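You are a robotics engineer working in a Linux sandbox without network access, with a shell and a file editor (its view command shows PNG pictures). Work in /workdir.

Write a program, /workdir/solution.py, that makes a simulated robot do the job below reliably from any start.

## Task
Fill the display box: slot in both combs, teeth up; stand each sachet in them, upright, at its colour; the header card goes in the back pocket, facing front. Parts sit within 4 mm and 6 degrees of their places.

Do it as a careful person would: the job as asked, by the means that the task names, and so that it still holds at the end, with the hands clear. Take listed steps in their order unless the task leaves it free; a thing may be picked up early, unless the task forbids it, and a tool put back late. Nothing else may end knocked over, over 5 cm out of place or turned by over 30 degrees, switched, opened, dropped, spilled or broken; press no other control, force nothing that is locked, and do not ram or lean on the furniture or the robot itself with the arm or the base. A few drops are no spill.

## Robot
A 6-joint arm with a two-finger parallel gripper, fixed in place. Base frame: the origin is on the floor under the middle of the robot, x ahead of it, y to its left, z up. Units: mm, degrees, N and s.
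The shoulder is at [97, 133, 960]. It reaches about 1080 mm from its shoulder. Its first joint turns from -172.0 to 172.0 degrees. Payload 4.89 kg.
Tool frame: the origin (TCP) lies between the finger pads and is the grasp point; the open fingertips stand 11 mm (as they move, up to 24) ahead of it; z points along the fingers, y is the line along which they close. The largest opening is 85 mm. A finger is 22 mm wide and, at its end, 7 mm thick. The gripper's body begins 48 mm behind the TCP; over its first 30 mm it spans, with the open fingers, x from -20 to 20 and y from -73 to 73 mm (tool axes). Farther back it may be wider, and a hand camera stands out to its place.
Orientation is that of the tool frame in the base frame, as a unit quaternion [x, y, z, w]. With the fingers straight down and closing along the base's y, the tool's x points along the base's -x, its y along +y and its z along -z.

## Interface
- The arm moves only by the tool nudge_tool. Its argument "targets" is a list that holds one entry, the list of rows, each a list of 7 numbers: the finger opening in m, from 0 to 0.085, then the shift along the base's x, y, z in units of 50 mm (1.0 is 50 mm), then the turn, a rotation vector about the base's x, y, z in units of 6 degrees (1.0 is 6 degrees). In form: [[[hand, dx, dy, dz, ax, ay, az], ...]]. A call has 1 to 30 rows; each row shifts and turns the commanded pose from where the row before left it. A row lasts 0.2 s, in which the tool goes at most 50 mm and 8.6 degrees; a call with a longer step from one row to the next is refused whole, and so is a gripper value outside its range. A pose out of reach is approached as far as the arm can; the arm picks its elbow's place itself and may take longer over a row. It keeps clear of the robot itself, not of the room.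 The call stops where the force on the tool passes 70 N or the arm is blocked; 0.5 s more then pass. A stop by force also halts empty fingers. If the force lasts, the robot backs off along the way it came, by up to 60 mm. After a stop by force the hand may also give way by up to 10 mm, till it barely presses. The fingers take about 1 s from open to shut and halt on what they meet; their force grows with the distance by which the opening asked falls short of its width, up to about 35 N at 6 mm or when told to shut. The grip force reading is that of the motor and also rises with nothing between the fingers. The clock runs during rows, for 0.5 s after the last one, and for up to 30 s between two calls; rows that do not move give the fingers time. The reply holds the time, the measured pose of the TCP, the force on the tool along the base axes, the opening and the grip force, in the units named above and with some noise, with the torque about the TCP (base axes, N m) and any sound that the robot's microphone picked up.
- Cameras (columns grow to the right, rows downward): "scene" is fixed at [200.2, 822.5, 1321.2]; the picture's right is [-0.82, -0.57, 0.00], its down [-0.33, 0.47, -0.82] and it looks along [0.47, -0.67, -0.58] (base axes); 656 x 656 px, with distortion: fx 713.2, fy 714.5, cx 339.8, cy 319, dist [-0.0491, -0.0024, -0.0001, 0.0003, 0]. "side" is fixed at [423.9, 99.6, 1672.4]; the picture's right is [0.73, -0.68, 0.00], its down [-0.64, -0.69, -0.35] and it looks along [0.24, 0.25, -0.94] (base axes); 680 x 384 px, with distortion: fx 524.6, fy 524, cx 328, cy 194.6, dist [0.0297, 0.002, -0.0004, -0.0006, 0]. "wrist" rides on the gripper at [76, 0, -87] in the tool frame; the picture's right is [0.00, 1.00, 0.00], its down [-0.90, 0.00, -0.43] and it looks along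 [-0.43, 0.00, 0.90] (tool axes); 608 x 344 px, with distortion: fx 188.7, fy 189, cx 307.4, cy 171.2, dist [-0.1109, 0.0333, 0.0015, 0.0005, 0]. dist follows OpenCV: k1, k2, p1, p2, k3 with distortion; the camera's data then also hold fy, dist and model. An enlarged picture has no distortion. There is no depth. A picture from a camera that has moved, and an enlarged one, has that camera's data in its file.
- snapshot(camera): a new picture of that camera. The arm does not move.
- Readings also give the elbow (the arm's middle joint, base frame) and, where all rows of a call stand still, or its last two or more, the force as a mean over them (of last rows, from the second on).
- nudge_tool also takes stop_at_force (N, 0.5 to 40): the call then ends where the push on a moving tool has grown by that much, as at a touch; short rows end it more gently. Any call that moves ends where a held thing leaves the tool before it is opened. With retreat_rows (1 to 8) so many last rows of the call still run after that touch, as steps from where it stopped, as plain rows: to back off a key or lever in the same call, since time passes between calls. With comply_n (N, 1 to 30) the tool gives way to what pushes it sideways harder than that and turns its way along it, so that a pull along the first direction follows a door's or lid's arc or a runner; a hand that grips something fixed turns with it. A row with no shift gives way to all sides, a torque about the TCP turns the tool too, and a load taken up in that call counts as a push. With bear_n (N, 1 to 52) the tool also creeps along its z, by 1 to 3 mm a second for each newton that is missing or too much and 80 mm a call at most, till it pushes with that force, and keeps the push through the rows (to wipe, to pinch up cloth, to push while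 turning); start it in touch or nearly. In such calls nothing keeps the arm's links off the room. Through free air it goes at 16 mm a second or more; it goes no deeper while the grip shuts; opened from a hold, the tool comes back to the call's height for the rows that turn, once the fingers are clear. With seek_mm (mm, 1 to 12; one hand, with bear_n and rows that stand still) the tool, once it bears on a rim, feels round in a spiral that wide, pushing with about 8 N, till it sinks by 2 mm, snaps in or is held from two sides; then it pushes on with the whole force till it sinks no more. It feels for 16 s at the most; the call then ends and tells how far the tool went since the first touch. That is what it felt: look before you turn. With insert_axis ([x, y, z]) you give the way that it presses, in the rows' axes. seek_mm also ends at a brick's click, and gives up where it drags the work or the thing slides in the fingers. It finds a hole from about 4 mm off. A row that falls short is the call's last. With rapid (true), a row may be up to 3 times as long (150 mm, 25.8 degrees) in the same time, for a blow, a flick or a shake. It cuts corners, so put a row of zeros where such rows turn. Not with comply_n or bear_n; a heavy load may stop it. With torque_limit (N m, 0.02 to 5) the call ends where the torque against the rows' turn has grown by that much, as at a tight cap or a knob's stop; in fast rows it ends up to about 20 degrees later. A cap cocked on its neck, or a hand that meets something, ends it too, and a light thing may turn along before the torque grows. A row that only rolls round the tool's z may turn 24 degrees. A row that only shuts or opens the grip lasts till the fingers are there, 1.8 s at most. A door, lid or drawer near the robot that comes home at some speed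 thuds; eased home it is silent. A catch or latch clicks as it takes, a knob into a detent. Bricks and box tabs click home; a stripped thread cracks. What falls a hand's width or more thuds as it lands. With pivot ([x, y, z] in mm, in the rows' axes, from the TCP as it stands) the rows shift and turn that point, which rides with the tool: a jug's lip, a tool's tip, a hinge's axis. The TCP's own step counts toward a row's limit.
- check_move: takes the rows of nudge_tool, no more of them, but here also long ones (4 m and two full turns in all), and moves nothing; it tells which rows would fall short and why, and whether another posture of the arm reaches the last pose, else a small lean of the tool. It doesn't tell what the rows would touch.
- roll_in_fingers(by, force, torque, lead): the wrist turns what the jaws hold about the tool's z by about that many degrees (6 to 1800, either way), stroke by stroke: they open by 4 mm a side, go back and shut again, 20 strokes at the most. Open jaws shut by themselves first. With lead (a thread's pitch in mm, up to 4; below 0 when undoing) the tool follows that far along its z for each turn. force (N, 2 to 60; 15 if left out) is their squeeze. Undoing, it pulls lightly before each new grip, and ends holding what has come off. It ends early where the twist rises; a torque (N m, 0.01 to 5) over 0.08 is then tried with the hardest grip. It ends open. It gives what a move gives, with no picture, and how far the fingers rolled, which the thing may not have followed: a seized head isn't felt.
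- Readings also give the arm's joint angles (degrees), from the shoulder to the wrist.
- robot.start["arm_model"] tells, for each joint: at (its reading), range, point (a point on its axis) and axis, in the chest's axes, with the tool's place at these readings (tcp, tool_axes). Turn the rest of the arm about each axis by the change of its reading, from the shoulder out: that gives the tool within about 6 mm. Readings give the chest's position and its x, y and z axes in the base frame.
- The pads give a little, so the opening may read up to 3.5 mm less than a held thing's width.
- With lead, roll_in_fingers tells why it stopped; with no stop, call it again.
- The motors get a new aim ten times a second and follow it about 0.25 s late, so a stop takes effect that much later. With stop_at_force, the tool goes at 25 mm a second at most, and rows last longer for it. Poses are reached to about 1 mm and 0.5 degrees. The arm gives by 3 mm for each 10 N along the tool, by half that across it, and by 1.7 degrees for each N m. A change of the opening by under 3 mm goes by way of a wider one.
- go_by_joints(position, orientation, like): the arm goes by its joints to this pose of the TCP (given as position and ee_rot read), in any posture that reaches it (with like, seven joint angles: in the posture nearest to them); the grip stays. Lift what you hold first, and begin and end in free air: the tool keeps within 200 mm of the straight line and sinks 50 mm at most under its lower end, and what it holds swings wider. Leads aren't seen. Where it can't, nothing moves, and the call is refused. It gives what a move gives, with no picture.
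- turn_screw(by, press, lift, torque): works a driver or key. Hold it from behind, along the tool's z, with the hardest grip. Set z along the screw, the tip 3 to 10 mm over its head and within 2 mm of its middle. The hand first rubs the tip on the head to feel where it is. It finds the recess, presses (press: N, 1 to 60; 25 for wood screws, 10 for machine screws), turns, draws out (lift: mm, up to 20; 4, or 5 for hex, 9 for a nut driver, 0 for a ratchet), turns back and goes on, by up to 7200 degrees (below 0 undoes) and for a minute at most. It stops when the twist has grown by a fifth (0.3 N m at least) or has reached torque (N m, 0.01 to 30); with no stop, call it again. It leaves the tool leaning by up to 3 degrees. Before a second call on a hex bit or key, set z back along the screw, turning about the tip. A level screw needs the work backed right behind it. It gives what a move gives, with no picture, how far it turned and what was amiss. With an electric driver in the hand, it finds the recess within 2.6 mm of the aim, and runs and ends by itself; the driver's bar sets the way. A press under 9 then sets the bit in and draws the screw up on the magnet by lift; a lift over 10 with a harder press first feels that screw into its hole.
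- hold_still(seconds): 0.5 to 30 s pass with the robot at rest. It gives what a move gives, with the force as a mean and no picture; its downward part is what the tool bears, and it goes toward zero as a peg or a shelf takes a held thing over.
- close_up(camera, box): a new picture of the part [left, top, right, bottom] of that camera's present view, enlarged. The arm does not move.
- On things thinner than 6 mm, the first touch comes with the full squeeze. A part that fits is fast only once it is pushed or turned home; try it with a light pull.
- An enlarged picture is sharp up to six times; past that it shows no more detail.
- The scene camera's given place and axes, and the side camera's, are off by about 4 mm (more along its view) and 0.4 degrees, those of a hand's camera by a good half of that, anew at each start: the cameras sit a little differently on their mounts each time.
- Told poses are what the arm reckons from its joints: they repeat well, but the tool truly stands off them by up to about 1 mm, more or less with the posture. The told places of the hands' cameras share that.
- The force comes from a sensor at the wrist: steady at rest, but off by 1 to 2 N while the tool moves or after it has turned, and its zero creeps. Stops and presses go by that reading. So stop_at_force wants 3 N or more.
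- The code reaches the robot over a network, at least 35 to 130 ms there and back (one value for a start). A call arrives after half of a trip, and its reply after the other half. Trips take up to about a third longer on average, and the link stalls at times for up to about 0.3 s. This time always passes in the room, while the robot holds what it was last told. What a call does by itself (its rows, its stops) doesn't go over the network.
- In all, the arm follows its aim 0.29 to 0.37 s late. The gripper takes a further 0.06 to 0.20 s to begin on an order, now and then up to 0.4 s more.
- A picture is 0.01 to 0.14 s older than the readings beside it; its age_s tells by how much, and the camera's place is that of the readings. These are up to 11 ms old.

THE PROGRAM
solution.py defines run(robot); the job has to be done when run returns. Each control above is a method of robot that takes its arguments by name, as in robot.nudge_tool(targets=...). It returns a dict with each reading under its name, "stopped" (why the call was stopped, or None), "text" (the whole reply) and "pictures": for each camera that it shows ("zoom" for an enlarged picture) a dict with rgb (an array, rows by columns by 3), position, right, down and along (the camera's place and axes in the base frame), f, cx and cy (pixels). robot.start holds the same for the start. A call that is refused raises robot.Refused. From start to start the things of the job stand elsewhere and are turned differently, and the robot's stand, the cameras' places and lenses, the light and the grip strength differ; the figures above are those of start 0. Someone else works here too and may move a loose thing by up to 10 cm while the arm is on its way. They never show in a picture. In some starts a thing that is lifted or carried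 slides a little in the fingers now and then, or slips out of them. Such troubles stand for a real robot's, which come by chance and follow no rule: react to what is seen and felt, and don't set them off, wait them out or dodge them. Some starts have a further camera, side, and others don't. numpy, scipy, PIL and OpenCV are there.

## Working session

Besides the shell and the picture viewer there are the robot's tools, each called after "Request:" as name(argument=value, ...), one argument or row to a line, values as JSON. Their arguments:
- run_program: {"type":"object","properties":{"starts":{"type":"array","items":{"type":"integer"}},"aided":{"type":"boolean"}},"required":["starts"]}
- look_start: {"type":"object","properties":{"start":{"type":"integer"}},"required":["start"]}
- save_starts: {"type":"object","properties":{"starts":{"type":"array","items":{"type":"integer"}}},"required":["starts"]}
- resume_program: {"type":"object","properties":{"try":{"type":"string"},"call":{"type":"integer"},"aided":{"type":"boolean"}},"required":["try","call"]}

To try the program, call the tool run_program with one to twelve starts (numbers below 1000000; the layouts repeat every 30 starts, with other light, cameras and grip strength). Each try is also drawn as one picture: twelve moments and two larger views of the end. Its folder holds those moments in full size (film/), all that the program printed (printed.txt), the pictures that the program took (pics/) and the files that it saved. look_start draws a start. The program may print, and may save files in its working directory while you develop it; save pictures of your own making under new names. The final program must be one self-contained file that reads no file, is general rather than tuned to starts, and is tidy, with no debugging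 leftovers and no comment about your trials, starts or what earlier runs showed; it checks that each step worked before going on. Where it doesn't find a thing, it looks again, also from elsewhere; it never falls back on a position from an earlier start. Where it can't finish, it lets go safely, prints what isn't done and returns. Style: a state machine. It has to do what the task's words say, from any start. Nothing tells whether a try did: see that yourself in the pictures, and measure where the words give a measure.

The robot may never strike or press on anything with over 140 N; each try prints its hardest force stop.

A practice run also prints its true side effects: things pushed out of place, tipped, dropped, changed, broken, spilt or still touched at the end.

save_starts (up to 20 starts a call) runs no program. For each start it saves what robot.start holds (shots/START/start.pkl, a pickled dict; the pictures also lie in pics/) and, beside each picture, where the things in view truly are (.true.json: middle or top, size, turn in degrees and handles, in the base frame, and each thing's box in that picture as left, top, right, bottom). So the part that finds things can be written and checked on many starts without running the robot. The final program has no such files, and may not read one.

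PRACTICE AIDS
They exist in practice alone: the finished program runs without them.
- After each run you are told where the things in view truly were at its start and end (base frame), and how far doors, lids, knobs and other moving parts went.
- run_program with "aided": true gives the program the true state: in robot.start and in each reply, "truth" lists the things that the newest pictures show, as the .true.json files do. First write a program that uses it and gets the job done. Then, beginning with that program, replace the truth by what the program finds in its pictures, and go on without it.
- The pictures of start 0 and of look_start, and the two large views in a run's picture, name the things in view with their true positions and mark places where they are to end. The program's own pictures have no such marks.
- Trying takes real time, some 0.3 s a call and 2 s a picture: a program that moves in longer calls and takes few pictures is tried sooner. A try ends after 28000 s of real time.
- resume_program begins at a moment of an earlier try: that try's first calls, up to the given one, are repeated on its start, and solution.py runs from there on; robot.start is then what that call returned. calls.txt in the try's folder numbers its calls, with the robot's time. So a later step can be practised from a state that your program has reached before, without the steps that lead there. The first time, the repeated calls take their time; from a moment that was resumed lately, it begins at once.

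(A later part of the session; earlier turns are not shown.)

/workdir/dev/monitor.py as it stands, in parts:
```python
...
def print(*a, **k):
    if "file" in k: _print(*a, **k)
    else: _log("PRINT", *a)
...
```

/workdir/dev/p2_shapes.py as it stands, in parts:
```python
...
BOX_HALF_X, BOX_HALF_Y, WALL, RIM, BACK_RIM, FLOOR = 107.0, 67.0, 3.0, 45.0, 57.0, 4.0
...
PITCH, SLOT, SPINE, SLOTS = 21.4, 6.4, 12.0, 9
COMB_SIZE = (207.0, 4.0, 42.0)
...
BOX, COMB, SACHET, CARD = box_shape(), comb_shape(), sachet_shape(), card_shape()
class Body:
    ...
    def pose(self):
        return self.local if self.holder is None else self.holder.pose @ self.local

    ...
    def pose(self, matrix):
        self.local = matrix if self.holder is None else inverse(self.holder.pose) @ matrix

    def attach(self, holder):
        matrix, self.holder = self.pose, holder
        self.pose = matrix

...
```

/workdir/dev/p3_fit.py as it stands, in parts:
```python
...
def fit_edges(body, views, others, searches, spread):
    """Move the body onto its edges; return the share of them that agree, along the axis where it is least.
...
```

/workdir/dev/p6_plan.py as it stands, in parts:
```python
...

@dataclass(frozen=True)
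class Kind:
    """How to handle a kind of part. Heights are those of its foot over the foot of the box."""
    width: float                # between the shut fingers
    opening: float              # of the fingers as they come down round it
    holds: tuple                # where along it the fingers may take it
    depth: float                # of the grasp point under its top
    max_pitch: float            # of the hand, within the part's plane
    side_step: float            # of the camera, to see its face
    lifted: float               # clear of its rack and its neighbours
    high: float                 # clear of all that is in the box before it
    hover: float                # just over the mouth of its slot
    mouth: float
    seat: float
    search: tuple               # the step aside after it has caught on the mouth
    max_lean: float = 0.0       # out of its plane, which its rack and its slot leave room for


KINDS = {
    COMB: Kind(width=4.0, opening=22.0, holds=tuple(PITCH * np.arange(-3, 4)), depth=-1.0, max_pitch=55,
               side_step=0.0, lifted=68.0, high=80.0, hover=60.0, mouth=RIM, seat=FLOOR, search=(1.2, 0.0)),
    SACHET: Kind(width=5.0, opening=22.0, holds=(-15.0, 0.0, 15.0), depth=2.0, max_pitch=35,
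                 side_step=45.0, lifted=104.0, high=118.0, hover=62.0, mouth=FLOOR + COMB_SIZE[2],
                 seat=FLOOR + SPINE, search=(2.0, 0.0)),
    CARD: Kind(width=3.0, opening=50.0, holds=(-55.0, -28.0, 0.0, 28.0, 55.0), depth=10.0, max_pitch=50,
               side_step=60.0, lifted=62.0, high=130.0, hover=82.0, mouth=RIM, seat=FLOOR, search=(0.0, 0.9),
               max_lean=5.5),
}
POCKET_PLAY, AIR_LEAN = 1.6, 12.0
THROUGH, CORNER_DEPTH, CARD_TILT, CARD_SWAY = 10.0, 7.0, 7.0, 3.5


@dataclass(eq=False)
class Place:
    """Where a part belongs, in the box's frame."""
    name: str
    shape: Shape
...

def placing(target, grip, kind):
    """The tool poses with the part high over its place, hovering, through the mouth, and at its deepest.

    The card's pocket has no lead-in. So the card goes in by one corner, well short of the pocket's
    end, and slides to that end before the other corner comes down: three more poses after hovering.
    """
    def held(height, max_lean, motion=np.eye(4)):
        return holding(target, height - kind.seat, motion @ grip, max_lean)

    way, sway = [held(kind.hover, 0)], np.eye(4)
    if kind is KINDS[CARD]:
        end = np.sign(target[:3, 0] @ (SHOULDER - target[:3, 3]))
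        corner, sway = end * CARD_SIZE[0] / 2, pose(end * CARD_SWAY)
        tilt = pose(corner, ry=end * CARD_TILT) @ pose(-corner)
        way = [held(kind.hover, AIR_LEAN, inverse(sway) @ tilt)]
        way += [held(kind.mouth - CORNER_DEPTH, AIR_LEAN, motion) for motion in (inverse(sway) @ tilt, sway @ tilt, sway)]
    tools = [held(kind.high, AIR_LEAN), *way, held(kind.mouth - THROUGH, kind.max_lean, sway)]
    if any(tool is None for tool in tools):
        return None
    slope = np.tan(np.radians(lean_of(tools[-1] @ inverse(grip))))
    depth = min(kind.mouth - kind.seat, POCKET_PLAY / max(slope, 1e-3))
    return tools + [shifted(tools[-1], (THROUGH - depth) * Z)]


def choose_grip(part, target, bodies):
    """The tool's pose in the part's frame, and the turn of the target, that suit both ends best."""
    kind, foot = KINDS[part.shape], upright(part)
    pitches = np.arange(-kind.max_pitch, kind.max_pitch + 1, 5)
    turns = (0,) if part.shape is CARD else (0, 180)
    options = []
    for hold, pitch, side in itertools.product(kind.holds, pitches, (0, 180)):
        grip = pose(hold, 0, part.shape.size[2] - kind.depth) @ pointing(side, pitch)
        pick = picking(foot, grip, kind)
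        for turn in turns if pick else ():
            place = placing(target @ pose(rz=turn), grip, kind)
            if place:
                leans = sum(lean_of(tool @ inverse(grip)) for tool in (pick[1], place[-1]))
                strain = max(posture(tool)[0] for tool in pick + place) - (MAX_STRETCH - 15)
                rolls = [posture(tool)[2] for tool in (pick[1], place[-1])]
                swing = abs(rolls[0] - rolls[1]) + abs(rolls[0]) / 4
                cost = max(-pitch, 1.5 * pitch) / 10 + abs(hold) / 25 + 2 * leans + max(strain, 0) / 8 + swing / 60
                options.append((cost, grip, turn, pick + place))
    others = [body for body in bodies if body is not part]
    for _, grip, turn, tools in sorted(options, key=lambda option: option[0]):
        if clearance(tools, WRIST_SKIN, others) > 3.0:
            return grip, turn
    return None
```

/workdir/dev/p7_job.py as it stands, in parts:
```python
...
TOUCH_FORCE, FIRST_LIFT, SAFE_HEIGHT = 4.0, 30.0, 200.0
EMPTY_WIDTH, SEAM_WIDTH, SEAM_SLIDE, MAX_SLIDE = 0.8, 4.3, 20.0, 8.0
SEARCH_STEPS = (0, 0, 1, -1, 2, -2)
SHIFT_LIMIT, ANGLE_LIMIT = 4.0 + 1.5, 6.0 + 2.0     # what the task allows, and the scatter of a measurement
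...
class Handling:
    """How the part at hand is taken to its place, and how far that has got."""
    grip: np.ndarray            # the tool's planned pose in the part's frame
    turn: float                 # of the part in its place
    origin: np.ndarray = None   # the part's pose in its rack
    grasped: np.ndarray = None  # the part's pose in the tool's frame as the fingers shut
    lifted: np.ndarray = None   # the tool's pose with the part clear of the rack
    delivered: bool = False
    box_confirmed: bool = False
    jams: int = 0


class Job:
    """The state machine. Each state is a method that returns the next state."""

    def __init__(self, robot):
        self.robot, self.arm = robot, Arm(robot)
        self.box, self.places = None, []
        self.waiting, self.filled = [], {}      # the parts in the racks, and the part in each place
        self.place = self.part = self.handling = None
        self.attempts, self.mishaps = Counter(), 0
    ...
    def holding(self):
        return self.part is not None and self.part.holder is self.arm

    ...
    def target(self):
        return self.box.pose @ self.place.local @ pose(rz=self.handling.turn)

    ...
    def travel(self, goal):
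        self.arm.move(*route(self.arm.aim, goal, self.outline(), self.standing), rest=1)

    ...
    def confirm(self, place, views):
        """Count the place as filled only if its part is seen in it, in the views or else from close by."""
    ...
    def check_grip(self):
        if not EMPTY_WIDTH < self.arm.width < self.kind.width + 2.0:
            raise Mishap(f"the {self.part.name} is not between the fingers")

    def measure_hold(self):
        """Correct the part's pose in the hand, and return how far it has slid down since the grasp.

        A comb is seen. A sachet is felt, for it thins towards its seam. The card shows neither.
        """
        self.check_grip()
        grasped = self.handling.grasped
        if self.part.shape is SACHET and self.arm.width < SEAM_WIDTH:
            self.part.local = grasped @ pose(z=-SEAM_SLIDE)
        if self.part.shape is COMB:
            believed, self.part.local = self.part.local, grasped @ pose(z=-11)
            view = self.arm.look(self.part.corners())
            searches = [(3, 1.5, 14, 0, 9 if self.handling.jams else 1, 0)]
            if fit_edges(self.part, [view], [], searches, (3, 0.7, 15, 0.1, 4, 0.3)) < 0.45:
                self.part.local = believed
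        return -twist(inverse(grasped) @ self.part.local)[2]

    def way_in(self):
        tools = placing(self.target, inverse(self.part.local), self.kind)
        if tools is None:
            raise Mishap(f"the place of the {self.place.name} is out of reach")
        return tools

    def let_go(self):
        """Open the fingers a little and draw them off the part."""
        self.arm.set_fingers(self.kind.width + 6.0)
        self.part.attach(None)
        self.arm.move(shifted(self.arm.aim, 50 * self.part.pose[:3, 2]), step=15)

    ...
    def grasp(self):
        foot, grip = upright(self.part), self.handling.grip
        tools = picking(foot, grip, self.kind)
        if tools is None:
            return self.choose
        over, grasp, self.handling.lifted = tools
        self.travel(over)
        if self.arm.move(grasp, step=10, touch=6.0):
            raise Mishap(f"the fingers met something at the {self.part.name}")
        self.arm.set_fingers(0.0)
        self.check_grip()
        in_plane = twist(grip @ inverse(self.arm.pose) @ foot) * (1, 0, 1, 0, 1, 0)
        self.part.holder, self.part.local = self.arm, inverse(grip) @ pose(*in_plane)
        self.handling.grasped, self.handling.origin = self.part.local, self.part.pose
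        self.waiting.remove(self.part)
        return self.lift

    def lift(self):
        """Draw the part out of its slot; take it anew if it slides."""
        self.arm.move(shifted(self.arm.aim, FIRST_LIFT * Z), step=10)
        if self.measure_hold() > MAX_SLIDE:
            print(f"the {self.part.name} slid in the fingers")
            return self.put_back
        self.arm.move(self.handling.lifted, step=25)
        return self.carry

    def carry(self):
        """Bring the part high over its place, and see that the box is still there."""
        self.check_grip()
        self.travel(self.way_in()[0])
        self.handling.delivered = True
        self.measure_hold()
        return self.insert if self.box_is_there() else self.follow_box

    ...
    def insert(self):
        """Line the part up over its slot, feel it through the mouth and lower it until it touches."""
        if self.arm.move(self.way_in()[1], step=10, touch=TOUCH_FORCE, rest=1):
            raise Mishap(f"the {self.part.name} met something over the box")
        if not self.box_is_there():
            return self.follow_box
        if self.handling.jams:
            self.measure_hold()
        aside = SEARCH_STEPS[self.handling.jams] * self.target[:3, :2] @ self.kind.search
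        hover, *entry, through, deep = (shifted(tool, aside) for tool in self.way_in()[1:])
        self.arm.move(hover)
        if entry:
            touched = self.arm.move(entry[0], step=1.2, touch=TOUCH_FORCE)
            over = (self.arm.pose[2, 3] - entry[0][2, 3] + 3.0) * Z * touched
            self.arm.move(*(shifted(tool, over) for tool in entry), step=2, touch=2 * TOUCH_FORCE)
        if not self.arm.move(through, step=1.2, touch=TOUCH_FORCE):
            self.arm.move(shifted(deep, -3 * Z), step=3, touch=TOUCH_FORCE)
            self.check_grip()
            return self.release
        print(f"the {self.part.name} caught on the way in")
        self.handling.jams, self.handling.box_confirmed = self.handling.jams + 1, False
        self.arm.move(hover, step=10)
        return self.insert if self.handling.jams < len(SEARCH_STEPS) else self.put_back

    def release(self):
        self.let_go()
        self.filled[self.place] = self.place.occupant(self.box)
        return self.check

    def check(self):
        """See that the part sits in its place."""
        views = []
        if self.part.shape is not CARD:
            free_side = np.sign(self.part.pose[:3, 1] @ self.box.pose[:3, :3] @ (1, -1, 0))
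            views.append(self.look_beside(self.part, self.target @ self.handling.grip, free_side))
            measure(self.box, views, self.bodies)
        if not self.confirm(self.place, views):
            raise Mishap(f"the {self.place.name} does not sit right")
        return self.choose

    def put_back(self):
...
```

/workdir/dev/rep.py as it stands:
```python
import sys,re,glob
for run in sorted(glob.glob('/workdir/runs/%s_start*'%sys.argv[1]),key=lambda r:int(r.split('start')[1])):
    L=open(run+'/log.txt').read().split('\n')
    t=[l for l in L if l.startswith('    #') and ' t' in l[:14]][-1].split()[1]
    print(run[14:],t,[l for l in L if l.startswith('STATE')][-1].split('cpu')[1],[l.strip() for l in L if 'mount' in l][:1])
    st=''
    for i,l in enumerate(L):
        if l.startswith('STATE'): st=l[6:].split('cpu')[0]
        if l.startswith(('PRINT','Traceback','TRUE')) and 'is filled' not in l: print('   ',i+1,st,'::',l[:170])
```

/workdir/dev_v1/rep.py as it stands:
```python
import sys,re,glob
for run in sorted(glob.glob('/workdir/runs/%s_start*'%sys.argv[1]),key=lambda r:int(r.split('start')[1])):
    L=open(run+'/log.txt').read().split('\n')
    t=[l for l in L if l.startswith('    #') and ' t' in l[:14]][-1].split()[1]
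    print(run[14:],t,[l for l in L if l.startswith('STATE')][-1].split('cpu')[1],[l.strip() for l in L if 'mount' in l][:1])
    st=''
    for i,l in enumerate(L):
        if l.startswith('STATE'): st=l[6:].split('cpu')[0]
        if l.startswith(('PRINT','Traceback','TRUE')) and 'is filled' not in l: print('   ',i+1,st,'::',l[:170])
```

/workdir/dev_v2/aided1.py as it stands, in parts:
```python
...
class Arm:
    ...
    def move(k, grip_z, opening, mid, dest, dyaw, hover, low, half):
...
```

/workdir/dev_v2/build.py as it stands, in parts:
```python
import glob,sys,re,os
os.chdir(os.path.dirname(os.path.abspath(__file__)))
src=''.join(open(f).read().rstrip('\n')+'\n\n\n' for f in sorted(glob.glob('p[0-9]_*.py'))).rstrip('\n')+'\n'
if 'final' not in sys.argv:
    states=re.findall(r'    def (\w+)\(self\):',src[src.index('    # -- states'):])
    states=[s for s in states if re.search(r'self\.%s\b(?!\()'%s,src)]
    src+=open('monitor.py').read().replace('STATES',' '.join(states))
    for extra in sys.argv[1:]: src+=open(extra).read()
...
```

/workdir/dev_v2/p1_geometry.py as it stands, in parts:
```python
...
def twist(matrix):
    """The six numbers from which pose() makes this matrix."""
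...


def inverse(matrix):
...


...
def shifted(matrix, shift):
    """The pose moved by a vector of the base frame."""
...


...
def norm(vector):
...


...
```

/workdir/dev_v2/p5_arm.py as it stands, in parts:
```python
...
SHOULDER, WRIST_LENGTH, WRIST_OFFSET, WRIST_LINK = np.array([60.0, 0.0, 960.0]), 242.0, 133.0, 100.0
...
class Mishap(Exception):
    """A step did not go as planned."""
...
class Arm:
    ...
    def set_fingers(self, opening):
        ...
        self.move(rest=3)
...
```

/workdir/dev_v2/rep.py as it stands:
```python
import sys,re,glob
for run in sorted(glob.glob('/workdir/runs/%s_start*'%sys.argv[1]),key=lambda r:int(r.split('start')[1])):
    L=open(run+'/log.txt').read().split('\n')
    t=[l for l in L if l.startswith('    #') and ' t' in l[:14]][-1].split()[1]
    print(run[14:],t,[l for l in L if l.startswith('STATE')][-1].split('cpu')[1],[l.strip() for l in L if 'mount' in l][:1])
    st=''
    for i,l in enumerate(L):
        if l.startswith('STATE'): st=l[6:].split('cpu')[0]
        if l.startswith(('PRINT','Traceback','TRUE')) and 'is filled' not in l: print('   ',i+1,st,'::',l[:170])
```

```bash
cd /workdir/runs && for f in $(grep -l "left the tool" */log.txt); do echo == $f; grep -E "^STATE|^    #[0-9]+ t" $f | grep -B7 "left the tool" | cut -c1-150 | grep -v "^--"; done | head -150; cat /workdir/dev/slides.py
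```

```text
== 011_start16/log.txt
    #316 t485 n5 d[ -0.4  -0.3 -42.8] -> [629.2, 605.0, 880.4] F[-0.4, 0.4, 0.4] T[-0.05, -0.05, 0.0] w30.0 q7 -101 
    #317 t486 n2 d[-1.1  0.4  0.3] -> [627.4, 605.3, 880.5] F[-0.3, 0.4, 0.6] T[-0.05, -0.05, 0.0] w30.0 q7 -101 
    #318 t487 n2 d[0.7 0.1 0.2] -> [627.4, 605.3, 880.4] F[-0.3, 0.3, 0.6] T[-0.02, -0.06, 0.0] w30.0 q7 -101 
    #319 t488 n2 d[0.7 0.1 0.3] -> [628.5, 605.9, 880.5] F[-0.4, 0.4, 0.0] T[-0.06, -0.07, -0.01] w30.0 q7 -101 
    #320 t489 n2 d[-0.4 -0.5  0.2] -> [628.5, 605.7, 881.5] F[-0.2, 0.3, 0.1] T[-0.03, -0.03, -0.02] w30.0 q7 -101 
    #321 t492 n3 d[0. 0. 0.] -> [628.6, 604.8, 882.9] F[-0.1, 0.1, 3.4] T[-0.04, -0.04, -0.01] w0.0 q7 -101 
STATE recover header card | header card cpu 19
    #322 t493 n3 d[ 0.   0.  37.8] -> [628.2, 604.6, 891.3] F[-0.5, -0.1, 0.4] T[0.03, -0.06, 0.0] w0.0 q7 -101 stopped in row 3: the held thing left 
== 012_start8/log.txt
STATE approach yellow sachet | yellow sachet in slot 4 cpu 16
    #111 t202 n9 d[-218.8  109.1  -12.6] -> [538.3, 482.9, 861.5] F[0.4, -0.6, -0.4] T[0.08, 0.06, -0.01] w21.9 q7 -11 
STATE grasp yellow sachet | yellow sachet in slot 4 cpu 16
    #113 t204 n4 d[ 28.2 -33.1 -16.8] -> [567.1, 449.2, 844.3] F[0.1, -0.3, 0.6] T[0.03, 0.01, 0.0] w21.9 q7 -14 
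    #114 t206 n5 d[  0.  -0. -42.] -> [567.1, 449.1, 802.2] F[0.0, 0.3, -0.2] T[-0.04, 0.01, -0.01] w21.9 q7 -14 
    #115 t208 n3 d[0. 0. 0.] -> [567.0, 449.2, 802.3] F[-0.1, 0.6, -0.6] T[0.01, 0.08, -0.01] w5.3 q7 -14 
    #116 t209 n4 d[ 0.  0. 30.] -> [567.2, 449.3, 832.4] F[0.1, 0.2, -0.5] T[-0.03, 0.02, -0.01] w2.7 q7 -14 
    #117 t210 n3 d[ 0.  -0.  70.1] -> [567.3, 448.8, 847.2] F[0.3, 0.1, -1.1] T[-0.03, 0.05, 0.01] w0.0 q7 -14 stopped in row 3: the held thing left t
== 013_start10/log.txt
STATE grasp green sachet | green sachet in slot 3 cpu 15
    #104 t176 n4 d[ 38.9 -21.8 -18.2] -> [414.8, 524.4, 844.6] F[-0.7, 0.0, -1.0] T[-0.01, -0.09, -0.02] w22.0 q7 -21 
    #105 t178 n5 d[  0.   0. -42.] -> [415.0, 524.5, 802.3] F[0.1, -0.1, 0.3] T[0.02, 0.0, 0.0] w22.0 q7 -21 
    #106 t180 n3 d[0. 0. 0.] -> [415.0, 524.5, 802.3] F[-0.1, -0.1, 0.2] T[0.01, -0.02, 0.0] w5.2 q7 -21 
STATE lift green sachet | green sachet in slot 3 cpu 15
    #107 t182 n4 d[ 0.  0. 30.] -> [415.3, 524.7, 832.4] F[0.0, 0.0, -0.6] T[0.0, 0.01, -0.02] w0.0 q7 -21 
STATE recover green sachet | green sachet in slot 3 cpu 15
    #108 t182 n6 d[ 0.2  0.1 88. ] -> [415.0, 524.4, 842.1] F[-0.3, 0.0, 0.3] T[-0.02, -0.03, 0.0] w0.0 q7 -21 stopped in row 3: the held thing left t
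== 014_start4/log.txt
    #187 t342 n12 d[-339.2  157.3  -12.3] -> [545.8, 462.7, 861.1] F[-0.3, -0.6, -0.4] T[0.1, -0.05, 0.0] w22.0 q7 -23 
STATE grasp red sachet | red sachet in slot 8 cpu 27
    #189 t344 n4 d[ 39.  -27.2 -18.3] -> [584.7, 435.6, 842.8] F[-0.4, -0.5, -0.5] T[0.07, -0.07, -0.01] w22.0 q7 -27 
    #190 t347 n5 d[ -0.   0. -42.] -> [584.8, 435.6, 800.9] F[0.0, 0.4, 0.2] T[-0.05, 0.01, 0.0] w22.0 q7 -27 
    #191 t349 n3 d[0. 0. 0.] -> [584.8, 435.6, 800.9] F[-0.1, 0.1, 0.4] T[-0.02, 0.0, 0.01] w5.2 q7 -27 
STATE lift red sachet | red sachet in slot 8 cpu 27
    #192 t350 n4 d[ 0.  0. 30.] -> [584.7, 435.6, 830.7] F[-0.7, 0.2, -0.9] T[-0.03, -0.09, -0.03] w5.6 q7 -27 
    #193 t351 n3 d[-0.1  0.  70.1] -> [584.9, 435.7, 863.5] F[-0.7, -0.1, 0.3] T[0.01, -0.1, 0.02] w0.0 q7 -27 stopped in row 3: the held thing left t
== 014_start43/log.txt
    #49 t93 n3 d[  0.1   0.9 -20.6] -> [755.4, 341.4, 806.8] F[0.8, 0.4, 1.0] T[-0.08, 0.17, -0.03] w22.1 q7 -104 
    #50 t95 n4 d[ -0.2   0.  -38.9] -> [755.2, 341.3, 768.1] F[0.0, -0.1, -0.4] T[0.02, 0.01, 0.01] w22.1 q7 -104 
    #51 t97 n3 d[0. 0. 0.] -> [755.3, 341.3, 768.2] F[-0.1, -0.1, 0.0] T[0.03, 0.0, 0.0] w4.0 q7 -103 
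STATE lift comb | front comb cpu 21
    #52 t99 n4 d[ 0.  0. 30.] -> [755.0, 341.0, 798.2] F[-0.1, -0.1, -1.2] T[-0.01, -0.03, -0.02] w4.0 q7 -103 
    #54 t100 n2 d[-0.2  0.2 33.9] -> [755.0, 341.0, 832.2] F[0.0, -0.1, 0.2] T[0.02, 0.0, -0.02] w4.8 q7 -103 
STATE carry comb | front comb cpu 21
    #55 t101 n6 d[145.7  19.1  11.3] -> [762.8, 341.8, 840.8] F[0.9, -0.5, -1.4] T[0.05, 0.11, -0.04] w0.0 q7 -104 stopped in row 3: the held thing le
import re,numpy as np,glob,sys
for f in sorted(glob.glob('/workdir/runs/%s_*/log.txt'%sys.argv[1]),key=lambda r:int(r.split('start')[1].split('/')[0])):
    out=[];prev=last=None;ws=[]
    for l in open(f):
        if re.match(r'    #\d+ t',l):
            d=np.array(re.search(r'd\[(.*?)\]',l).group(1).split(),float); p=np.array(re.search(r'-> \[(.*?)\]',l).group(1).split(','),float)
            if prev is not None: last=(p[2]-(prev[2]+d[2]+3), float(re.search(r' w([\d.]+)',l).group(1)))
            prev=p
        if l.startswith('STATE release'): out.append('%s%.0f%s'%(l.split()[2][0].upper(),last[0],'(w%.1f)'%last[1] if 'sachet' in l and last[1]<4.9 else ''))
    print(f[18:-8],' '.join(out))
```

```bash
cd /workdir/dev && python3 slides.py 013; python3 slides.py 014; python3 rep.py 013 | cut -c1-150 | grep -v TRUE | uniq -f2 -c | grep -v "start[0-9]* t" ; python3 rep.py 014 | cut -c1-150 | grep -v TRUE| uniq -f2 -c | grep -v "start[0-9]* t"
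```

```text
start10 C0 C1 G1 G7 G-0 Y-1 Y1 Y-1 R-0 R1 R2 H0
start13 C1 C0 G0 G-0 G1 Y1 Y-0 Y-1 R0 R-1 R-0 H-3
start15 C1 C-0 G1 G1 G3 Y2 Y0 Y0 R1 R2 R-0 H-1
start16 C1 C1 G0 G-0 G1 Y0 Y0 Y-0 R0 R1 R1 H-1
start17 C1 C0 G0 G4 G3 Y1 Y-0 Y5 R0 R0 R3 H-1
start18 C1 C0 G0 G1 G0 Y0 Y0 Y-0 R1 R0 R-0 H-3
start19 C0 C0 G0 G1 G1 Y0 Y0 Y-0 R0 R0 R0 H0
start20 C0 C1 G0 G-0 G0 Y0 Y1 Y1 R1 R8 R-0 H-0
start21 C1 C0 G0 G0 G1 Y0 Y0 Y-0 R0 R-0 R1 H-0
start22 C0 C0 G-0 G-1 G1 Y0 Y-1 Y1 R-1 R2 R1 H-1
start23 C1 C1 G0 G-1 G1 Y-1 Y1 Y-1 R-0 R-1 R-1 H-1
start24 C1 C1 G1 G-0 G0 Y1 Y-0 Y-0 R1 R1 R1 H-0
start1 C1 C15 H-0
start4 C0 C-0 G-1 G4 G-0 Y-0 Y1 Y-1 R0 R0 R0 H-2
start25 C0 C0 G0 G2 G0 Y4 Y0 Y0 R1 R1 R0 H9
start26 C1 C1 G0 G0 G2 Y-0 Y0 Y0 R1 R-1 R0 H0
start27 C1 C0 G2 G0 G-0 Y1 Y1 Y-1 R1 R-0 R0 H-0
start28 C0 C1 G-0 G0 G0 Y-1 Y1 Y1 R1 R0 R1 H-0
start29 C0 C0 G1 G1 G0 Y-1 Y0 Y0 R1 R-0 R-1 H-1
start31 C1 C0 G1 G-0 G1 Y-0 Y0 Y1 R1 R1 R0 H-1
start32 C1 C1 G1 G0 G0 Y0 Y0 Y1 R1 R1 R1 H-1
start33 C1 C0 G0 G-0 G0 Y-0 Y-0 Y0 R1 R-0 R-1 H-1
start42 C1 C1 G0 G0 G1 Y0 Y1 Y0 R1 R1 R-1 H-0
start43 C2 C1 G0 G-1 G18 Y0 Y-1 Y4 R-1 R-0 R1 H-3
      1     99 insert comb | back comb  :: PRINT the comb caught on the way in
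      1     269 lift green sachet | green sachet in slot 3  :: PRINT lift: the green sachet is not between the fingers
      1     272 recover green sachet | green sachet in slot 3  :: PRINT recover: stopped in row 3: the held thing left the tool; the commanded pose is now the
      1     682 report header card | header card  :: PRINT Not done: green sachet in slot 2
      3     539 grasp header card | header card  :: PRINT grasp: there is no free way for the hand
      1     101 insert comb | back comb  :: PRINT the comb caught on the way in
      1     202 approach green sachet | green sachet in slot 2  :: PRINT approach: no grip on the green sachet reaches its place
      1     146 insert comb | front comb  :: PRINT the comb caught on the way in
      1     633 report header card | header card  :: PRINT Not done: back comb
      1     188 check comb | front comb  :: PRINT check: the front comb does not sit right
      1     563 report header card | header card  :: PRINT Not done: front comb, green sachet in slot 1, green sachet in slot 2, green sachet in slot 3, yello
      1     498 lift red sachet | red sachet in slot 8  :: PRINT lift: stopped in row 3: the held thing left the tool; the commanded pose is now the measured 
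      1     127 insert comb | back comb  :: PRINT the comb caught on the way in
      1     174 carry comb | front comb  :: PRINT carry: stopped in row 3: the held thing left the tool; the commanded pose is now the measured one
```

```bash
cd /workdir/dev && cat > finals.py <<'E'
import re,glob,sys,numpy as np
rows=[]
for a in sys.argv[1:]:
  for f in glob.glob('/workdir/runs/%s_*/log.txt'%a):
    for l in open(f):
        m=re.match(r'  final (.*) \[(.*)\] tilt (\S+) yaw (\S+)',l)
        if m: rows.append((f[14:-8],m.group(1),np.array(m.group(2).split(),float),float(m.group(3)),float(m.group(4))))
for kind in ('comb','sachet','card'):
    R=[r for r in rows if kind in r[1] and np.linalg.norm(r[2])<12]
    E=np.array([r[2] for r in R]); T=np.array([r[3] for r in R])
    print(kind,len(R),'mean',E.mean(0).round(2),'sd',E.std(0).round(2),'max',np.abs(E).max(0),'tilt hist',np.bincount(T.astype(int)))
    for r in sorted(R,key=lambda r:-np.linalg.norm(r[2]))[:(8 if kind=='sachet' else 3)]: print('    ',r[0],r[1],r[2],round(np.linalg.norm(r[2]),1),r[3],r[4])
E
python3 finals.py 013 014; cat t18.py
```

```text
comb 47 mean [-0.34  0.12  0.  ] sd [0.62 0.47 0.  ] max [1.7 0.9 0. ] tilt hist [47]
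     013_start15 back comb [-1.7  0.6  0. ] 1.8 0.0 1.0
     013_start17 back comb [-1.4  0.9  0. ] 1.7 0.0 0.0
     013_start24 front comb [-1.3 -0.6  0. ] 1.4 0.0 0.0
sachet 207 mean [0.25 0.73 0.  ] sd [0.72 1.1  0.  ] max [2.1 3.5 0. ] tilt hist [163   0   0   8  14  22]
     014_start27 yellow sachet in slot 4 [-0.1  3.5  0. ] 3.5 5.0 0.0
     014_start26 yellow sachet in slot 6 [1.4 3.2 0. ] 3.5 5.0 0.0
     014_start29 green sachet in slot 1 [1.9 2.8 0. ] 3.4 4.0 0.0
     013_start17 green sachet in slot 3 [0.5 3.2 0. ] 3.2 4.0 0.0
     014_start29 green sachet in slot 3 [0.5 3.2 0. ] 3.2 5.0 0.0
     013_start23 green sachet in slot 3 [0.9 3.1 0. ] 3.2 5.0 0.0
     013_start17 red sachet in slot 7 [-0.2  3.2  0. ] 3.2 5.0 0.0
     013_start24 green sachet in slot 3 [-0.1  3.2  0. ] 3.2 5.0 0.0
card 24 mean [-0.57 -0.08 -0.5 ] sd [0.67 1.02 0.  ] max [2.1 2.1 0.5] tilt hist [ 6 15  3]
     014_start43 header card [-2.  -2.1 -0.5] 2.9 2.0 0.0
     013_start17 header card [-2.1  1.4 -0.5] 2.6 0.0 0.0
     014_start4 header card [-1.8 -0.6 -0.5] 2.0 0.0 0.0
from devlib import *
for run in runs(sys.argv[1]):
    S=pickle.load(open('/workdir/runs/%s/shots.pkl'%run,'rb'))['shots']
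    hist={}
    for k,s in enumerate(S):
        if not s['truth']: continue
        b=[t for t in s['truth'] if t['name']=='display box']
        if not b: continue
        B=pose(*b[0]['centre'][:2],720,rz=b[0]['yaw'])
        for t in s['truth']:
            if t['name'].endswith('sachet'):
                l=transform(inverse(B),t['centre'])
                if abs(l[0])<100 and abs(l[1])<20 and l[2]<60:
                    slot=int(round(l[0]/PITCH))+5
                    h=hist.setdefault(slot,[])
                    if not h or abs(h[-1][1]-t['tilt'])>=1: h.append((s['tag'].split()[0]+str(k),t['tilt'],round(l[0]-(slot-5)*PITCH,1),round(l[1]-MIDDLE_Y,1)))
    print(run,len(S))
    for sl in sorted(hist):
        if max(h[1] for h in hist[sl])>=2: print('   ',sl,' '.join('%s:%d(%.1f,%.1f)'%h for h in hist[sl]))
```

```bash
cd /workdir/dev && python3 t18.py 014 | head -50
```

```text
014_start1 87
014_start4 76
    4 check37:0(0.8,0.8) check41:5(-2.7,0.2)
    5 check41:0(-1.5,1.2) check45:5(-2.2,0.5)
    6 check45:0(1.2,0.8) check49:3(-1.7,0.8)
014_start25 70
    2 check29:0(-0.2,0.2) check33:5(-3.1,0.2) check63:4(-1.6,0.2)
    8 check54:0(0.8,0.0) check58:3(-1.3,-0.6)
014_start26 72
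    2 check29:0(-0.6,0.3) check33:4(-1.2,1.1) check41:3(-2.0,0.4)
    6 check45:0(-0.4,1.0) check49:5(-2.6,0.6)
014_start27 70
    2 check29:0(-0.3,1.3) check33:5(-3.2,-0.0) check53:4(-2.4,0.7)
    4 check37:0(-1.4,0.5) check41:5(-2.8,0.6)
    7 check49:0(-0.4,1.1) check53:5(-1.9,1.2)
014_start28 73
    3 check35:0(0.9,0.5) check39:3(-1.9,0.6) check51:0(0.9,0.5)
    6 check47:0(0.4,-0.3) check51:4(-1.8,-0.9)
014_start29 69
    1 check25:0(-0.6,1.1) check29:5(-2.0,1.1) check45:4(-3.5,1.0)
    3 check33:0(0.4,0.4) check37:5(-2.4,0.4) check57:4(-2.4,0.4) check62:5(-3.2,0.5)
014_start31 68
    2 check29:0(-0.8,0.3) check33:5(-2.9,-0.5) check49:4(-2.9,0.9)
    6 check45:0(-0.1,0.5) check49:5(-2.2,1.1)
    7 check49:0(-0.9,0.5) check53:5(-2.3,0.5)
    8 check53:0(1.0,0.6) check57:3(-1.8,0.5)
014_start32 68
    3 check33:0(0.2,-0.2) check37:5(-1.2,-0.1) check41:4(-1.9,-0.8)
    4 check37:0(0.1,0.5) check41:5(-2.1,-0.1)
014_start33 68
    1 check25:0(0.7,0.8) check29:3(-2.2,1.1) check49:0(0.0,1.6)
    2 check29:0(-0.9,0.2) check33:4(-1.5,1.0) check49:3(-2.3,0.3)
    4 check37:0(0.3,-0.2) check41:5(-1.7,0.7)
    6 check45:0(1.0,0.2) check49:3(-1.9,0.5) check53:0(1.0,0.2)
014_start42 73
    2 check31:0(-0.1,1.3) check35:4(-2.2,0.5)
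    8 check57:0(-0.3,0.3) check61:5(-1.7,0.2)
014_start43 82
    2 check42:0(1.1,0.4) check46:3(-0.3,0.5) check59:0(-0.3,0.5)
    3 check46:0(1.7,-0.2) check50:3(-0.5,-0.7) check59:0(0.1,-1.4)
    5 check55:0(0.1,-1.0) check59:5(-2.1,-1.4)
    6 check59:0(-1.1,0.8) check63:3(-2.5,1.0)
    7 check63:0(-0.7,-1.2) check67:3(-2.1,-1.0)
```

```bash
cd /workdir && cp -r dev dev_v3 && cd dev && python3 - <<'E'
import re
p=open('p6_plan.py').read()
old=p[p.index('@dataclass(frozen=True)\nclass Kind'):p.index('@dataclass(eq=False)\nclass Place')]
new='''@dataclass(frozen=True)
class Kind:
    """How to handle a kind of part. Heights are those of its foot over the foot of the box."""
    width: float                # between the shut fingers
    opening: float              # of the fingers as they come down round it
    release: float              # and as they leave it
    holds: tuple                # where along it the fingers may take it
    depth: float                # of the grasp point under its top
    max_pitch: float            # of the hand, within the part's plane
    side_step: float            # of the camera, to see its face
    lifted: float               # clear of its rack and its neighbours
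    high: float                 # clear of all that is in the box before it
    hover: float                # just over the mouth of its slot
    mouth: float
    seat: float
    search: tuple               # the step aside after it has caught on the mouth
    tilt: float = 0.0           # within its plane, if it goes in by one corner
    sway: float = 0.0           # of that corner, to either side of its place
    max_lean: float = 0.0       # out of its plane, which its rack and its slot leave room for


KINDS = {
    COMB: Kind(width=4.0, opening=22.0, release=10.0, holds=tuple(PITCH * np.arange(-3, 4)), depth=-1.0,
               max_pitch=55, side_step=0.0, lifted=68.0, high=80.0, hover=60.0, mouth=RIM, seat=FLOOR,
               search=(0.0, 1.2), tilt=4.0, sway=2.0),
    SACHET: Kind(width=5.0, opening=22.0, release=8.5, holds=(-15.0, 0.0, 15.0), depth=2.0,
                 max_pitch=35, side_step=45.0, lifted=104.0, high=118.0, hover=62.0, mouth=FLOOR + COMB_SIZE[2],
                 seat=FLOOR + SPINE, search=(2.0, 0.0)),
    CARD: Kind(width=3.0, opening=50.0, release=9.0, holds=(-55.0, -28.0, 0.0, 28.0, 55.0), depth=10.0,
               max_pitch=50, side_step=60.0, lifted=62.0, high=130.0, hover=82.0, mouth=RIM, seat=FLOOR,
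               search=(0.0, 0.9), tilt=7.0, sway=3.5, max_lean=5.5),
}
POCKET_PLAY, AIR_LEAN, THROUGH, CORNER_DEPTH = 1.6, 12.0, 10.0, 7.0


'''
p=p.replace(old,new)
old=p[p.index('def placing('):p.index('    tools = [held(kind.high')]
new='''def placing(target, grip, shape):
    """The tool poses with the part high over its place, hovering, through the mouth, and at its deepest.

    A comb or the card fits its slot closely from end to end. So it goes in by one corner, short of the
    slot's end, and slides to that end before the other corner comes down: three more poses after hovering.
    """
    def held(height, max_lean, motion=np.eye(4)):
        return holding(target, height - kind.seat, motion @ grip, max_lean)

    kind, end = KINDS[shape], np.sign(target[:3, 0] @ (SHOULDER - target[:3, 3]))
    way, sway = [held(kind.hover, 0)], pose(end * kind.sway)
    if kind.tilt:
        corner = end * shape.size[0] / 2
        tilt = pose(corner, ry=end * kind.tilt) @ pose(-corner)
        way = [held(kind.hover, AIR_LEAN, inverse(sway) @ tilt)]
        way += [held(kind.mouth - CORNER_DEPTH, AIR_LEAN, motion) for motion in (inverse(sway) @ tilt, sway @ tilt, sway)]
'''
p=p.replace(old,new).replace("placing(target @ pose(rz=turn), grip, kind)","placing(target @ pose(rz=turn), grip, part.shape)")
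open('p6_plan.py','w').write(p)

j=open('p7_job.py').read()
j=j.replace("placing(self.target, inverse(self.part.local), self.kind)","placing(self.target, inverse(self.part.local), self.part.shape)")
j=j.replace("EMPTY_WIDTH, SEAM_WIDTH, SEAM_SLIDE, MAX_SLIDE = 0.8, 4.3, 20.0, 8.0\n",
"EMPTY_WIDTH, SEAM_WIDTH, WIDTH_CHANGE = 0.8, 4.3, 0.25\nSEAM_SLIDE, MAX_SLIDE, MAX_PIVOT = 20.0, 8.0, 2.0\n")
j=j.replace("""    lifted: np.ndarray = None   # the tool's pose with the part clear of the rack
""","""    width: float = None         # between the fingers as they shut
    lifted: np.ndarray = None   # the tool's pose with the part clear of the rack
    released: np.ndarray = None  # and as it let go of the part in the box
""")
j=j.replace("""            searches = [(3, 1.5, 14, 0, 9 if self.handling.jams else 1, 0)]
            if fit_edges(self.part, [view], [], searches, (3, 0.7, 15, 0.1, 4, 0.3)) < 0.45:
""","""            if fit_edges(self.part, [view], [], [(3, 1.5, 14, 0, 9, 0)], (3, 0.7, 15, 0.1, 4, 0.3)) < 0.45:
""")
j=j.replace("""    def way_in(self):""","""    def hold_is_firm(self):
        return self.measure_hold() < MAX_SLIDE and abs(self.arm.width - self.handling.width) < WIDTH_CHANGE

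    def has_pivoted(self):
        \"\"\"Whether the part has turned in the fingers, as a long one does when only its end touches.\"\"\"
        before = self.part.local
        self.measure_hold()
        return abs(twist(inverse(before) @ self.part.local)[4]) > MAX_PIVOT

    def way_in(self):""")
j=j.replace("self.arm.set_fingers(self.kind.width + 6.0)\n        self.part.attach(None)","self.arm.set_fingers(self.kind.release)\n        self.part.attach(None)")
j=j.replace("self.handling.grasped, self.handling.origin = self.part.local, self.part.pose\n","self.handling.grasped, self.handling.origin, self.handling.width = self.part.local, self.part.pose, self.arm.width\n")
old=j[j.index('        """Draw the part out of its slot; take it anew'):j.index('    def carry(self):')]
new='''        """Draw the part out of its slot; stand it back and take it anew if it does not stay firm in the fingers."""
        for tool, step in ((shifted(self.arm.aim, FIRST_LIFT * Z), 10), (self.handling.lifted, 25)):
            self.arm.move(tool, step=step)
            if not self.hold_is_firm():
                print(f"the {self.part.name} slid in the fingers")
                return self.put_back
        return self.carry

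'''
j=j.replace(old,new)
j=j.replace("        if not self.arm.move(through, step=1.2, touch=TOUCH_FORCE):\n","        if not (self.arm.move(through, step=1.2, touch=TOUCH_FORCE) or self.has_pivoted()):\n")
j=j.replace("""    def release(self):
        self.let_go()
""","""    def release(self):
        self.handling.released = self.arm.aim
        self.let_go()
""")
j=j.replace("""        if not self.confirm(self.place, views):
            raise Mishap(f"the {self.place.name} does not sit right")
        return self.choose
""","""        if self.confirm(self.place, views):
            return self.choose
        print(f"the {self.place.name} does not sit right")
        return self.retake

    def retake(self):
        \"\"\"Take hold of the part where it was let go, and draw it out of the box for another try.\"\"\"
        self.arm.opening = self.kind.width + 11.0
        self.travel(shifted(self.handling.released, 50 * self.part.pose[:3, 2]))
        self.take_hold(self.handling.released)
        self.part.attach(self.arm)
        self.arm.move(self.way_in()[1], step=5)
        return self.go_on
""")
j=j.replace("""        if self.arm.move(grasp, step=10, touch=6.0):
            raise Mishap(f"the fingers met something at the {self.part.name}")
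        self.arm.set_fingers(0.0)
        self.check_grip()
""","""        self.take_hold(grasp)
""")
j=j.replace("""    def measure_hold(self):""","""    def take_hold(self, tool):
        if self.arm.move(tool, step=10, touch=1.5 * TOUCH_FORCE):
            raise Mishap(f"the fingers met something at the {self.part.name}")
        self.arm.set_fingers(0.0)
        self.check_grip()

    def measure_hold(self):""")
open('p7_job.py','w').write(j)
E
grep -n "placing" t10.py; cat t10.py
```

```text
16:        pk=picking(upright(p),g,k); pc=placing(T,g,k)
from devlib import *
import json
for s in range(30):
    th={}
    for f in glob.glob(f'../shots/{s}/pics/*.true.json'):
        for t in json.load(open(f))['things']: th[(t['name'],tuple(t['centre']))]=t
    Bs=bodies_of(th.values()); box=[b for b in Bs if b.shape is BOX][0]; box.colour=COLOURS
    free=[b for b in Bs if b is not box]; out=[]; t=time.time()
    for pl in places_in(box):
        c=[p for p in free if pl.suits(p)]
        if not c: out.append('none'); continue
        p=min(c,key=lambda p:norm(p.pose[:3,3]-box.pose[:3,3])); free.remove(p)
        r=choose_grip(p,box.pose@pl.local,Bs)
        if r is None: out.append('FAIL'); continue
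        g,turn=r; k=KINDS[p.shape]; T=box.pose@pl.local@pose(rz=turn)
        pk=picking(upright(p),g,k); pc=placing(T,g,k)
        e=Rotation.from_matrix((g@DOWN)[:3,:3]).as_euler('ZYX',degrees=True)
        l=[lean_of(x@inverse(g)) for x in (pk[0],pc[-1])]
        out.append('%.0f/%.0f/%.0f'%(g[0,3],-e[1],tilt_and_yaw(pc[-1])[2])+(' L%.1f %.1f'%tuple(l) if max(l)>.1 else ''))
        p.pose=T
    print(s,'%.1fs'%(time.time()-t),' '.join(out))
```

```bash
cd /workdir/dev && python3 - <<'E'
j=open('p7_job.py').read()
j=j.replace("return self.measure_hold() < MAX_SLIDE and abs(self.arm.width - self.handling.width) < WIDTH_CHANGE",
"""\"\"\"Whether the part still lies in the fingers as it was grasped.\"\"\"
        steady = abs(self.arm.width - self.handling.width) < WIDTH_CHANGE
        return self.measure_hold() < MAX_SLIDE and steady""")
j=j.replace("""        print(f"the {self.place.name} does not sit right")
        return self.retake
""","""        if self.handling.retaken:
            raise Mishap(f"the {self.place.name} still does not sit right")
        print(f"the {self.place.name} does not sit right")
        return self.retake
""")
j=j.replace("""        self.arm.opening = self.kind.width + 11.0
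""","""        self.handling.retaken, self.arm.opening = True, 2 * self.kind.release
""")
j=j.replace("""        self.arm.move(self.way_in()[1], step=5)
        return self.go_on
""","""        self.arm.move(*reversed(self.way_in()[1:-1]), step=5)
        return self.carry
""")
old=j[j.index("    grip: np.ndarray            # the tool's planned"):j.index("class Job:")]
new='''    grip: np.ndarray                # the tool's planned pose in the part's frame
    turn: float                     # of the part in its place
    origin: np.ndarray = None       # the part's pose in its rack
    grasped: np.ndarray = None      # the part's pose in the tool's frame as the fingers shut
    width: float = None             # between the fingers then
    lifted: np.ndarray = None       # the tool's pose with the part clear of the rack
    released: np.ndarray = None     # the tool's pose as it let go in the box
    delivered: bool = False
    box_confirmed: bool = False
    retaken: bool = False
    jams: int = 0


'''
j=j.replace(old,new)
open('p7_job.py','w').write(j)
E
sed -i 's/pc=placing(T,g,k)/pc=placing(T,g,p.shape)/' t10.py; python3 build.py && python3 t10.py | cut -c1-200
```

```text
1497 lines
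0 4.7s 0/0/-44 0/0/-44 0/0/46 0/0/46 0/0/46 0/0/46 0/0/46 0/0/46 0/0/46 0/0/46 0/0/46 0/0/136
1 6.8s 0/0/-47 0/0/-47 0/0/43 0/0/43 0/0/43 0/0/43 0/0/43 0/0/43 0/0/43 0/0/43 -15/0/43 0/-25/133
2 6.4s 0/0/-43 0/0/-43 0/0/47 0/5/47 0/0/47 0/0/47 0/0/47 0/0/47 0/0/47 0/0/47 0/0/47 0/0/-43
3 4.9s 0/0/-39 0/0/-39 0/0/51 0/0/51 0/0/51 0/0/51 0/0/51 0/0/51 0/0/51 0/0/51 0/0/51 0/0/-39
4 8.9s 0/0/-44 0/0/-44 0/0/46 0/-20/-134 0/0/46 0/-10/-134 0/0/46 0/0/46 -15/0/46 0/0/46 0/0/46 0/5/-44
5 10.2s 0/-25/135 0/0/-45 -15/0/45 -15/5/45 0/5/45 0/5/45 -15/5/45 0/10/45 0/10/45 -15/10/45 0/15/45 -28/-45/133 L0.0 4.5
6 5.5s 0/0/-45 0/0/-45 -15/5/45 -15/0/45 0/0/45 0/0/45 0/0/45 0/0/45 0/0/45 0/0/45 0/0/45 0/-10/135
7 4.1s 0/0/-47 0/0/-47 15/-15/43 0/-5/-137 0/0/43 0/0/43 0/0/43 0/0/43 0/0/43 0/0/43 0/0/43 0/0/-47
8 5.2s 0/0/-26 0/0/-26 0/0/64 0/0/64 0/0/64 0/0/64 0/0/64 0/0/64 0/0/64 0/0/64 0/0/64 0/0/-26
9 4.8s 0/0/-46 0/0/-46 0/0/44 0/0/44 0/0/44 0/0/44 0/0/44 0/0/44 0/0/44 0/0/44 0/0/44 0/0/-46
10 4.8s 0/0/-46 0/0/-46 0/0/44 0/0/44 0/0/44 0/0/44 0/0/44 0/0/44 0/0/44 0/0/44 0/0/44 0/0/-46
11 9.0s 0/-5/137 0/0/-43 0/0/47 0/0/47 0/0/47 0/0/47 -15/0/47 -15/0/47 0/5/47 0/5/47 -15/5/47 0/-25/136 L2.5 4.5
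12 7.7s 0/0/-48 0/0/-48 0/0/42 0/0/42 0/0/42 0/0/42 0/0/42 0/0/42 0/0/42 0/0/42 0/0/42 0/0/-48
13 18.1s 0/-35/142 0/-10/142 0/5/52 0/-10/-128 0/10/52 0/-15/-128 0/-15/-128 0/-20/-128 0/-25/-128 0/-25/-128 0/-30/-128 -55/-35/141 L2.5 4.0
14 5.4s 0/0/-43 0/0/-43 0/0/47 0/0/47 0/0/47 0/0/47 0/0/47 0/0/47 0/0/47 0/0/47 0/0/47 0/0/-43
15 8.9s 0/0/-38 0/0/-38 0/0/52 0/0/52 0/0/52 0/0/52 0/0/52 0/0/52 0/0/52 0/5/52 0/-10/-128 0/-15/142
16 8.1s 0/0/-32 0/0/-32 0/5/58 -15/0/58 0/0/58 0/0/58 0/0/58 0/0/58 0/0/58 0/0/58 0/0/58 0/0/-32
17 4.6s 0/0/-45 0/0/-45 0/0/45 0/0/45 0/0/45 0/0/45 0/0/45 0/0/45 0/0/45 0/0/45 0/0/45 0/0/135
18 7.4s 0/0/-45 0/0/-45 0/0/45 0/5/45 0/0/45 0/0/45 -15/0/45 -15/0/45 -15/0/45 0/5/45 0/5/45 0/-15/134 L6.5 5.5
19 4.6s 0/0/-40 0/0/-40 0/0/50 0/0/50 0/0/50 0/0/50 0/0/50 0/0/50 0/0/50 0/0/50 0/0/50 0/-10/140
20 9.1s 0/0/-46 0/0/-46 0/0/44 0/-10/-136 0/0/44 0/0/44 0/0/44 0/0/44 -15/0/44 0/5/44 0/5/44 0/-20/134
21 9.0s 0/0/-47 0/0/-47 0/0/43 0/5/43 0/0/43 0/0/43 0/0/43 0/0/43 0/0/43 0/0/43 -15/0/43 0/-20/133
22 9.2s 0/0/-45 0/0/-45 -15/0/45 0/-30/-135 0/0/45 0/0/45 0/-20/-135 0/0/45 0/-10/-135 -15/0/45 0/5/45 0/-25/135
23 5.4s 0/0/-48 0/0/-48 0/0/42 0/-10/-138 0/0/42 -15/0/42 0/0/42 0/0/42 0/0/42 0/0/42 0/0/42 0/0/-48
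24 5.5s 0/0/-45 0/0/-45 0/0/45 0/0/45 0/0/45 0/0/45 0/0/45 0/0/45 0/0/45 0/0/45 0/0/45 0/0/-45
25 5.8s 0/0/-44 0/0/-44 0/0/46 0/0/46 0/0/46 0/0/46 0/0/46 0/0/46 0/0/46 0/0/46 0/0/46 0/-5/136
26 5.4s 0/0/-37 0/0/-37 0/0/53 0/0/53 0/0/53 0/0/53 0/0/53 0/0/53 0/0/53 0/0/53 0/0/53 0/0/143
27 3.7s 0/0/-43 0/0/-43 0/0/47 0/0/47 0/0/47 0/0/47 0/0/47 0/0/47 0/0/47 0/0/47 0/0/47 0/0/137
28 4.8s 0/0/-43 0/0/-43 0/0/47 0/-20/-133 0/0/47 0/0/47 0/-10/-133 0/0/47 0/0/47 -15/0/47 0/0/47 0/0/-43
29 5.0s 0/0/-46 0/0/-46 -15/0/44 0/0/44 0/0/44 0/0/44 0/0/44 0/0/44 0/0/44 0/0/44 0/0/44 0/0/134
```

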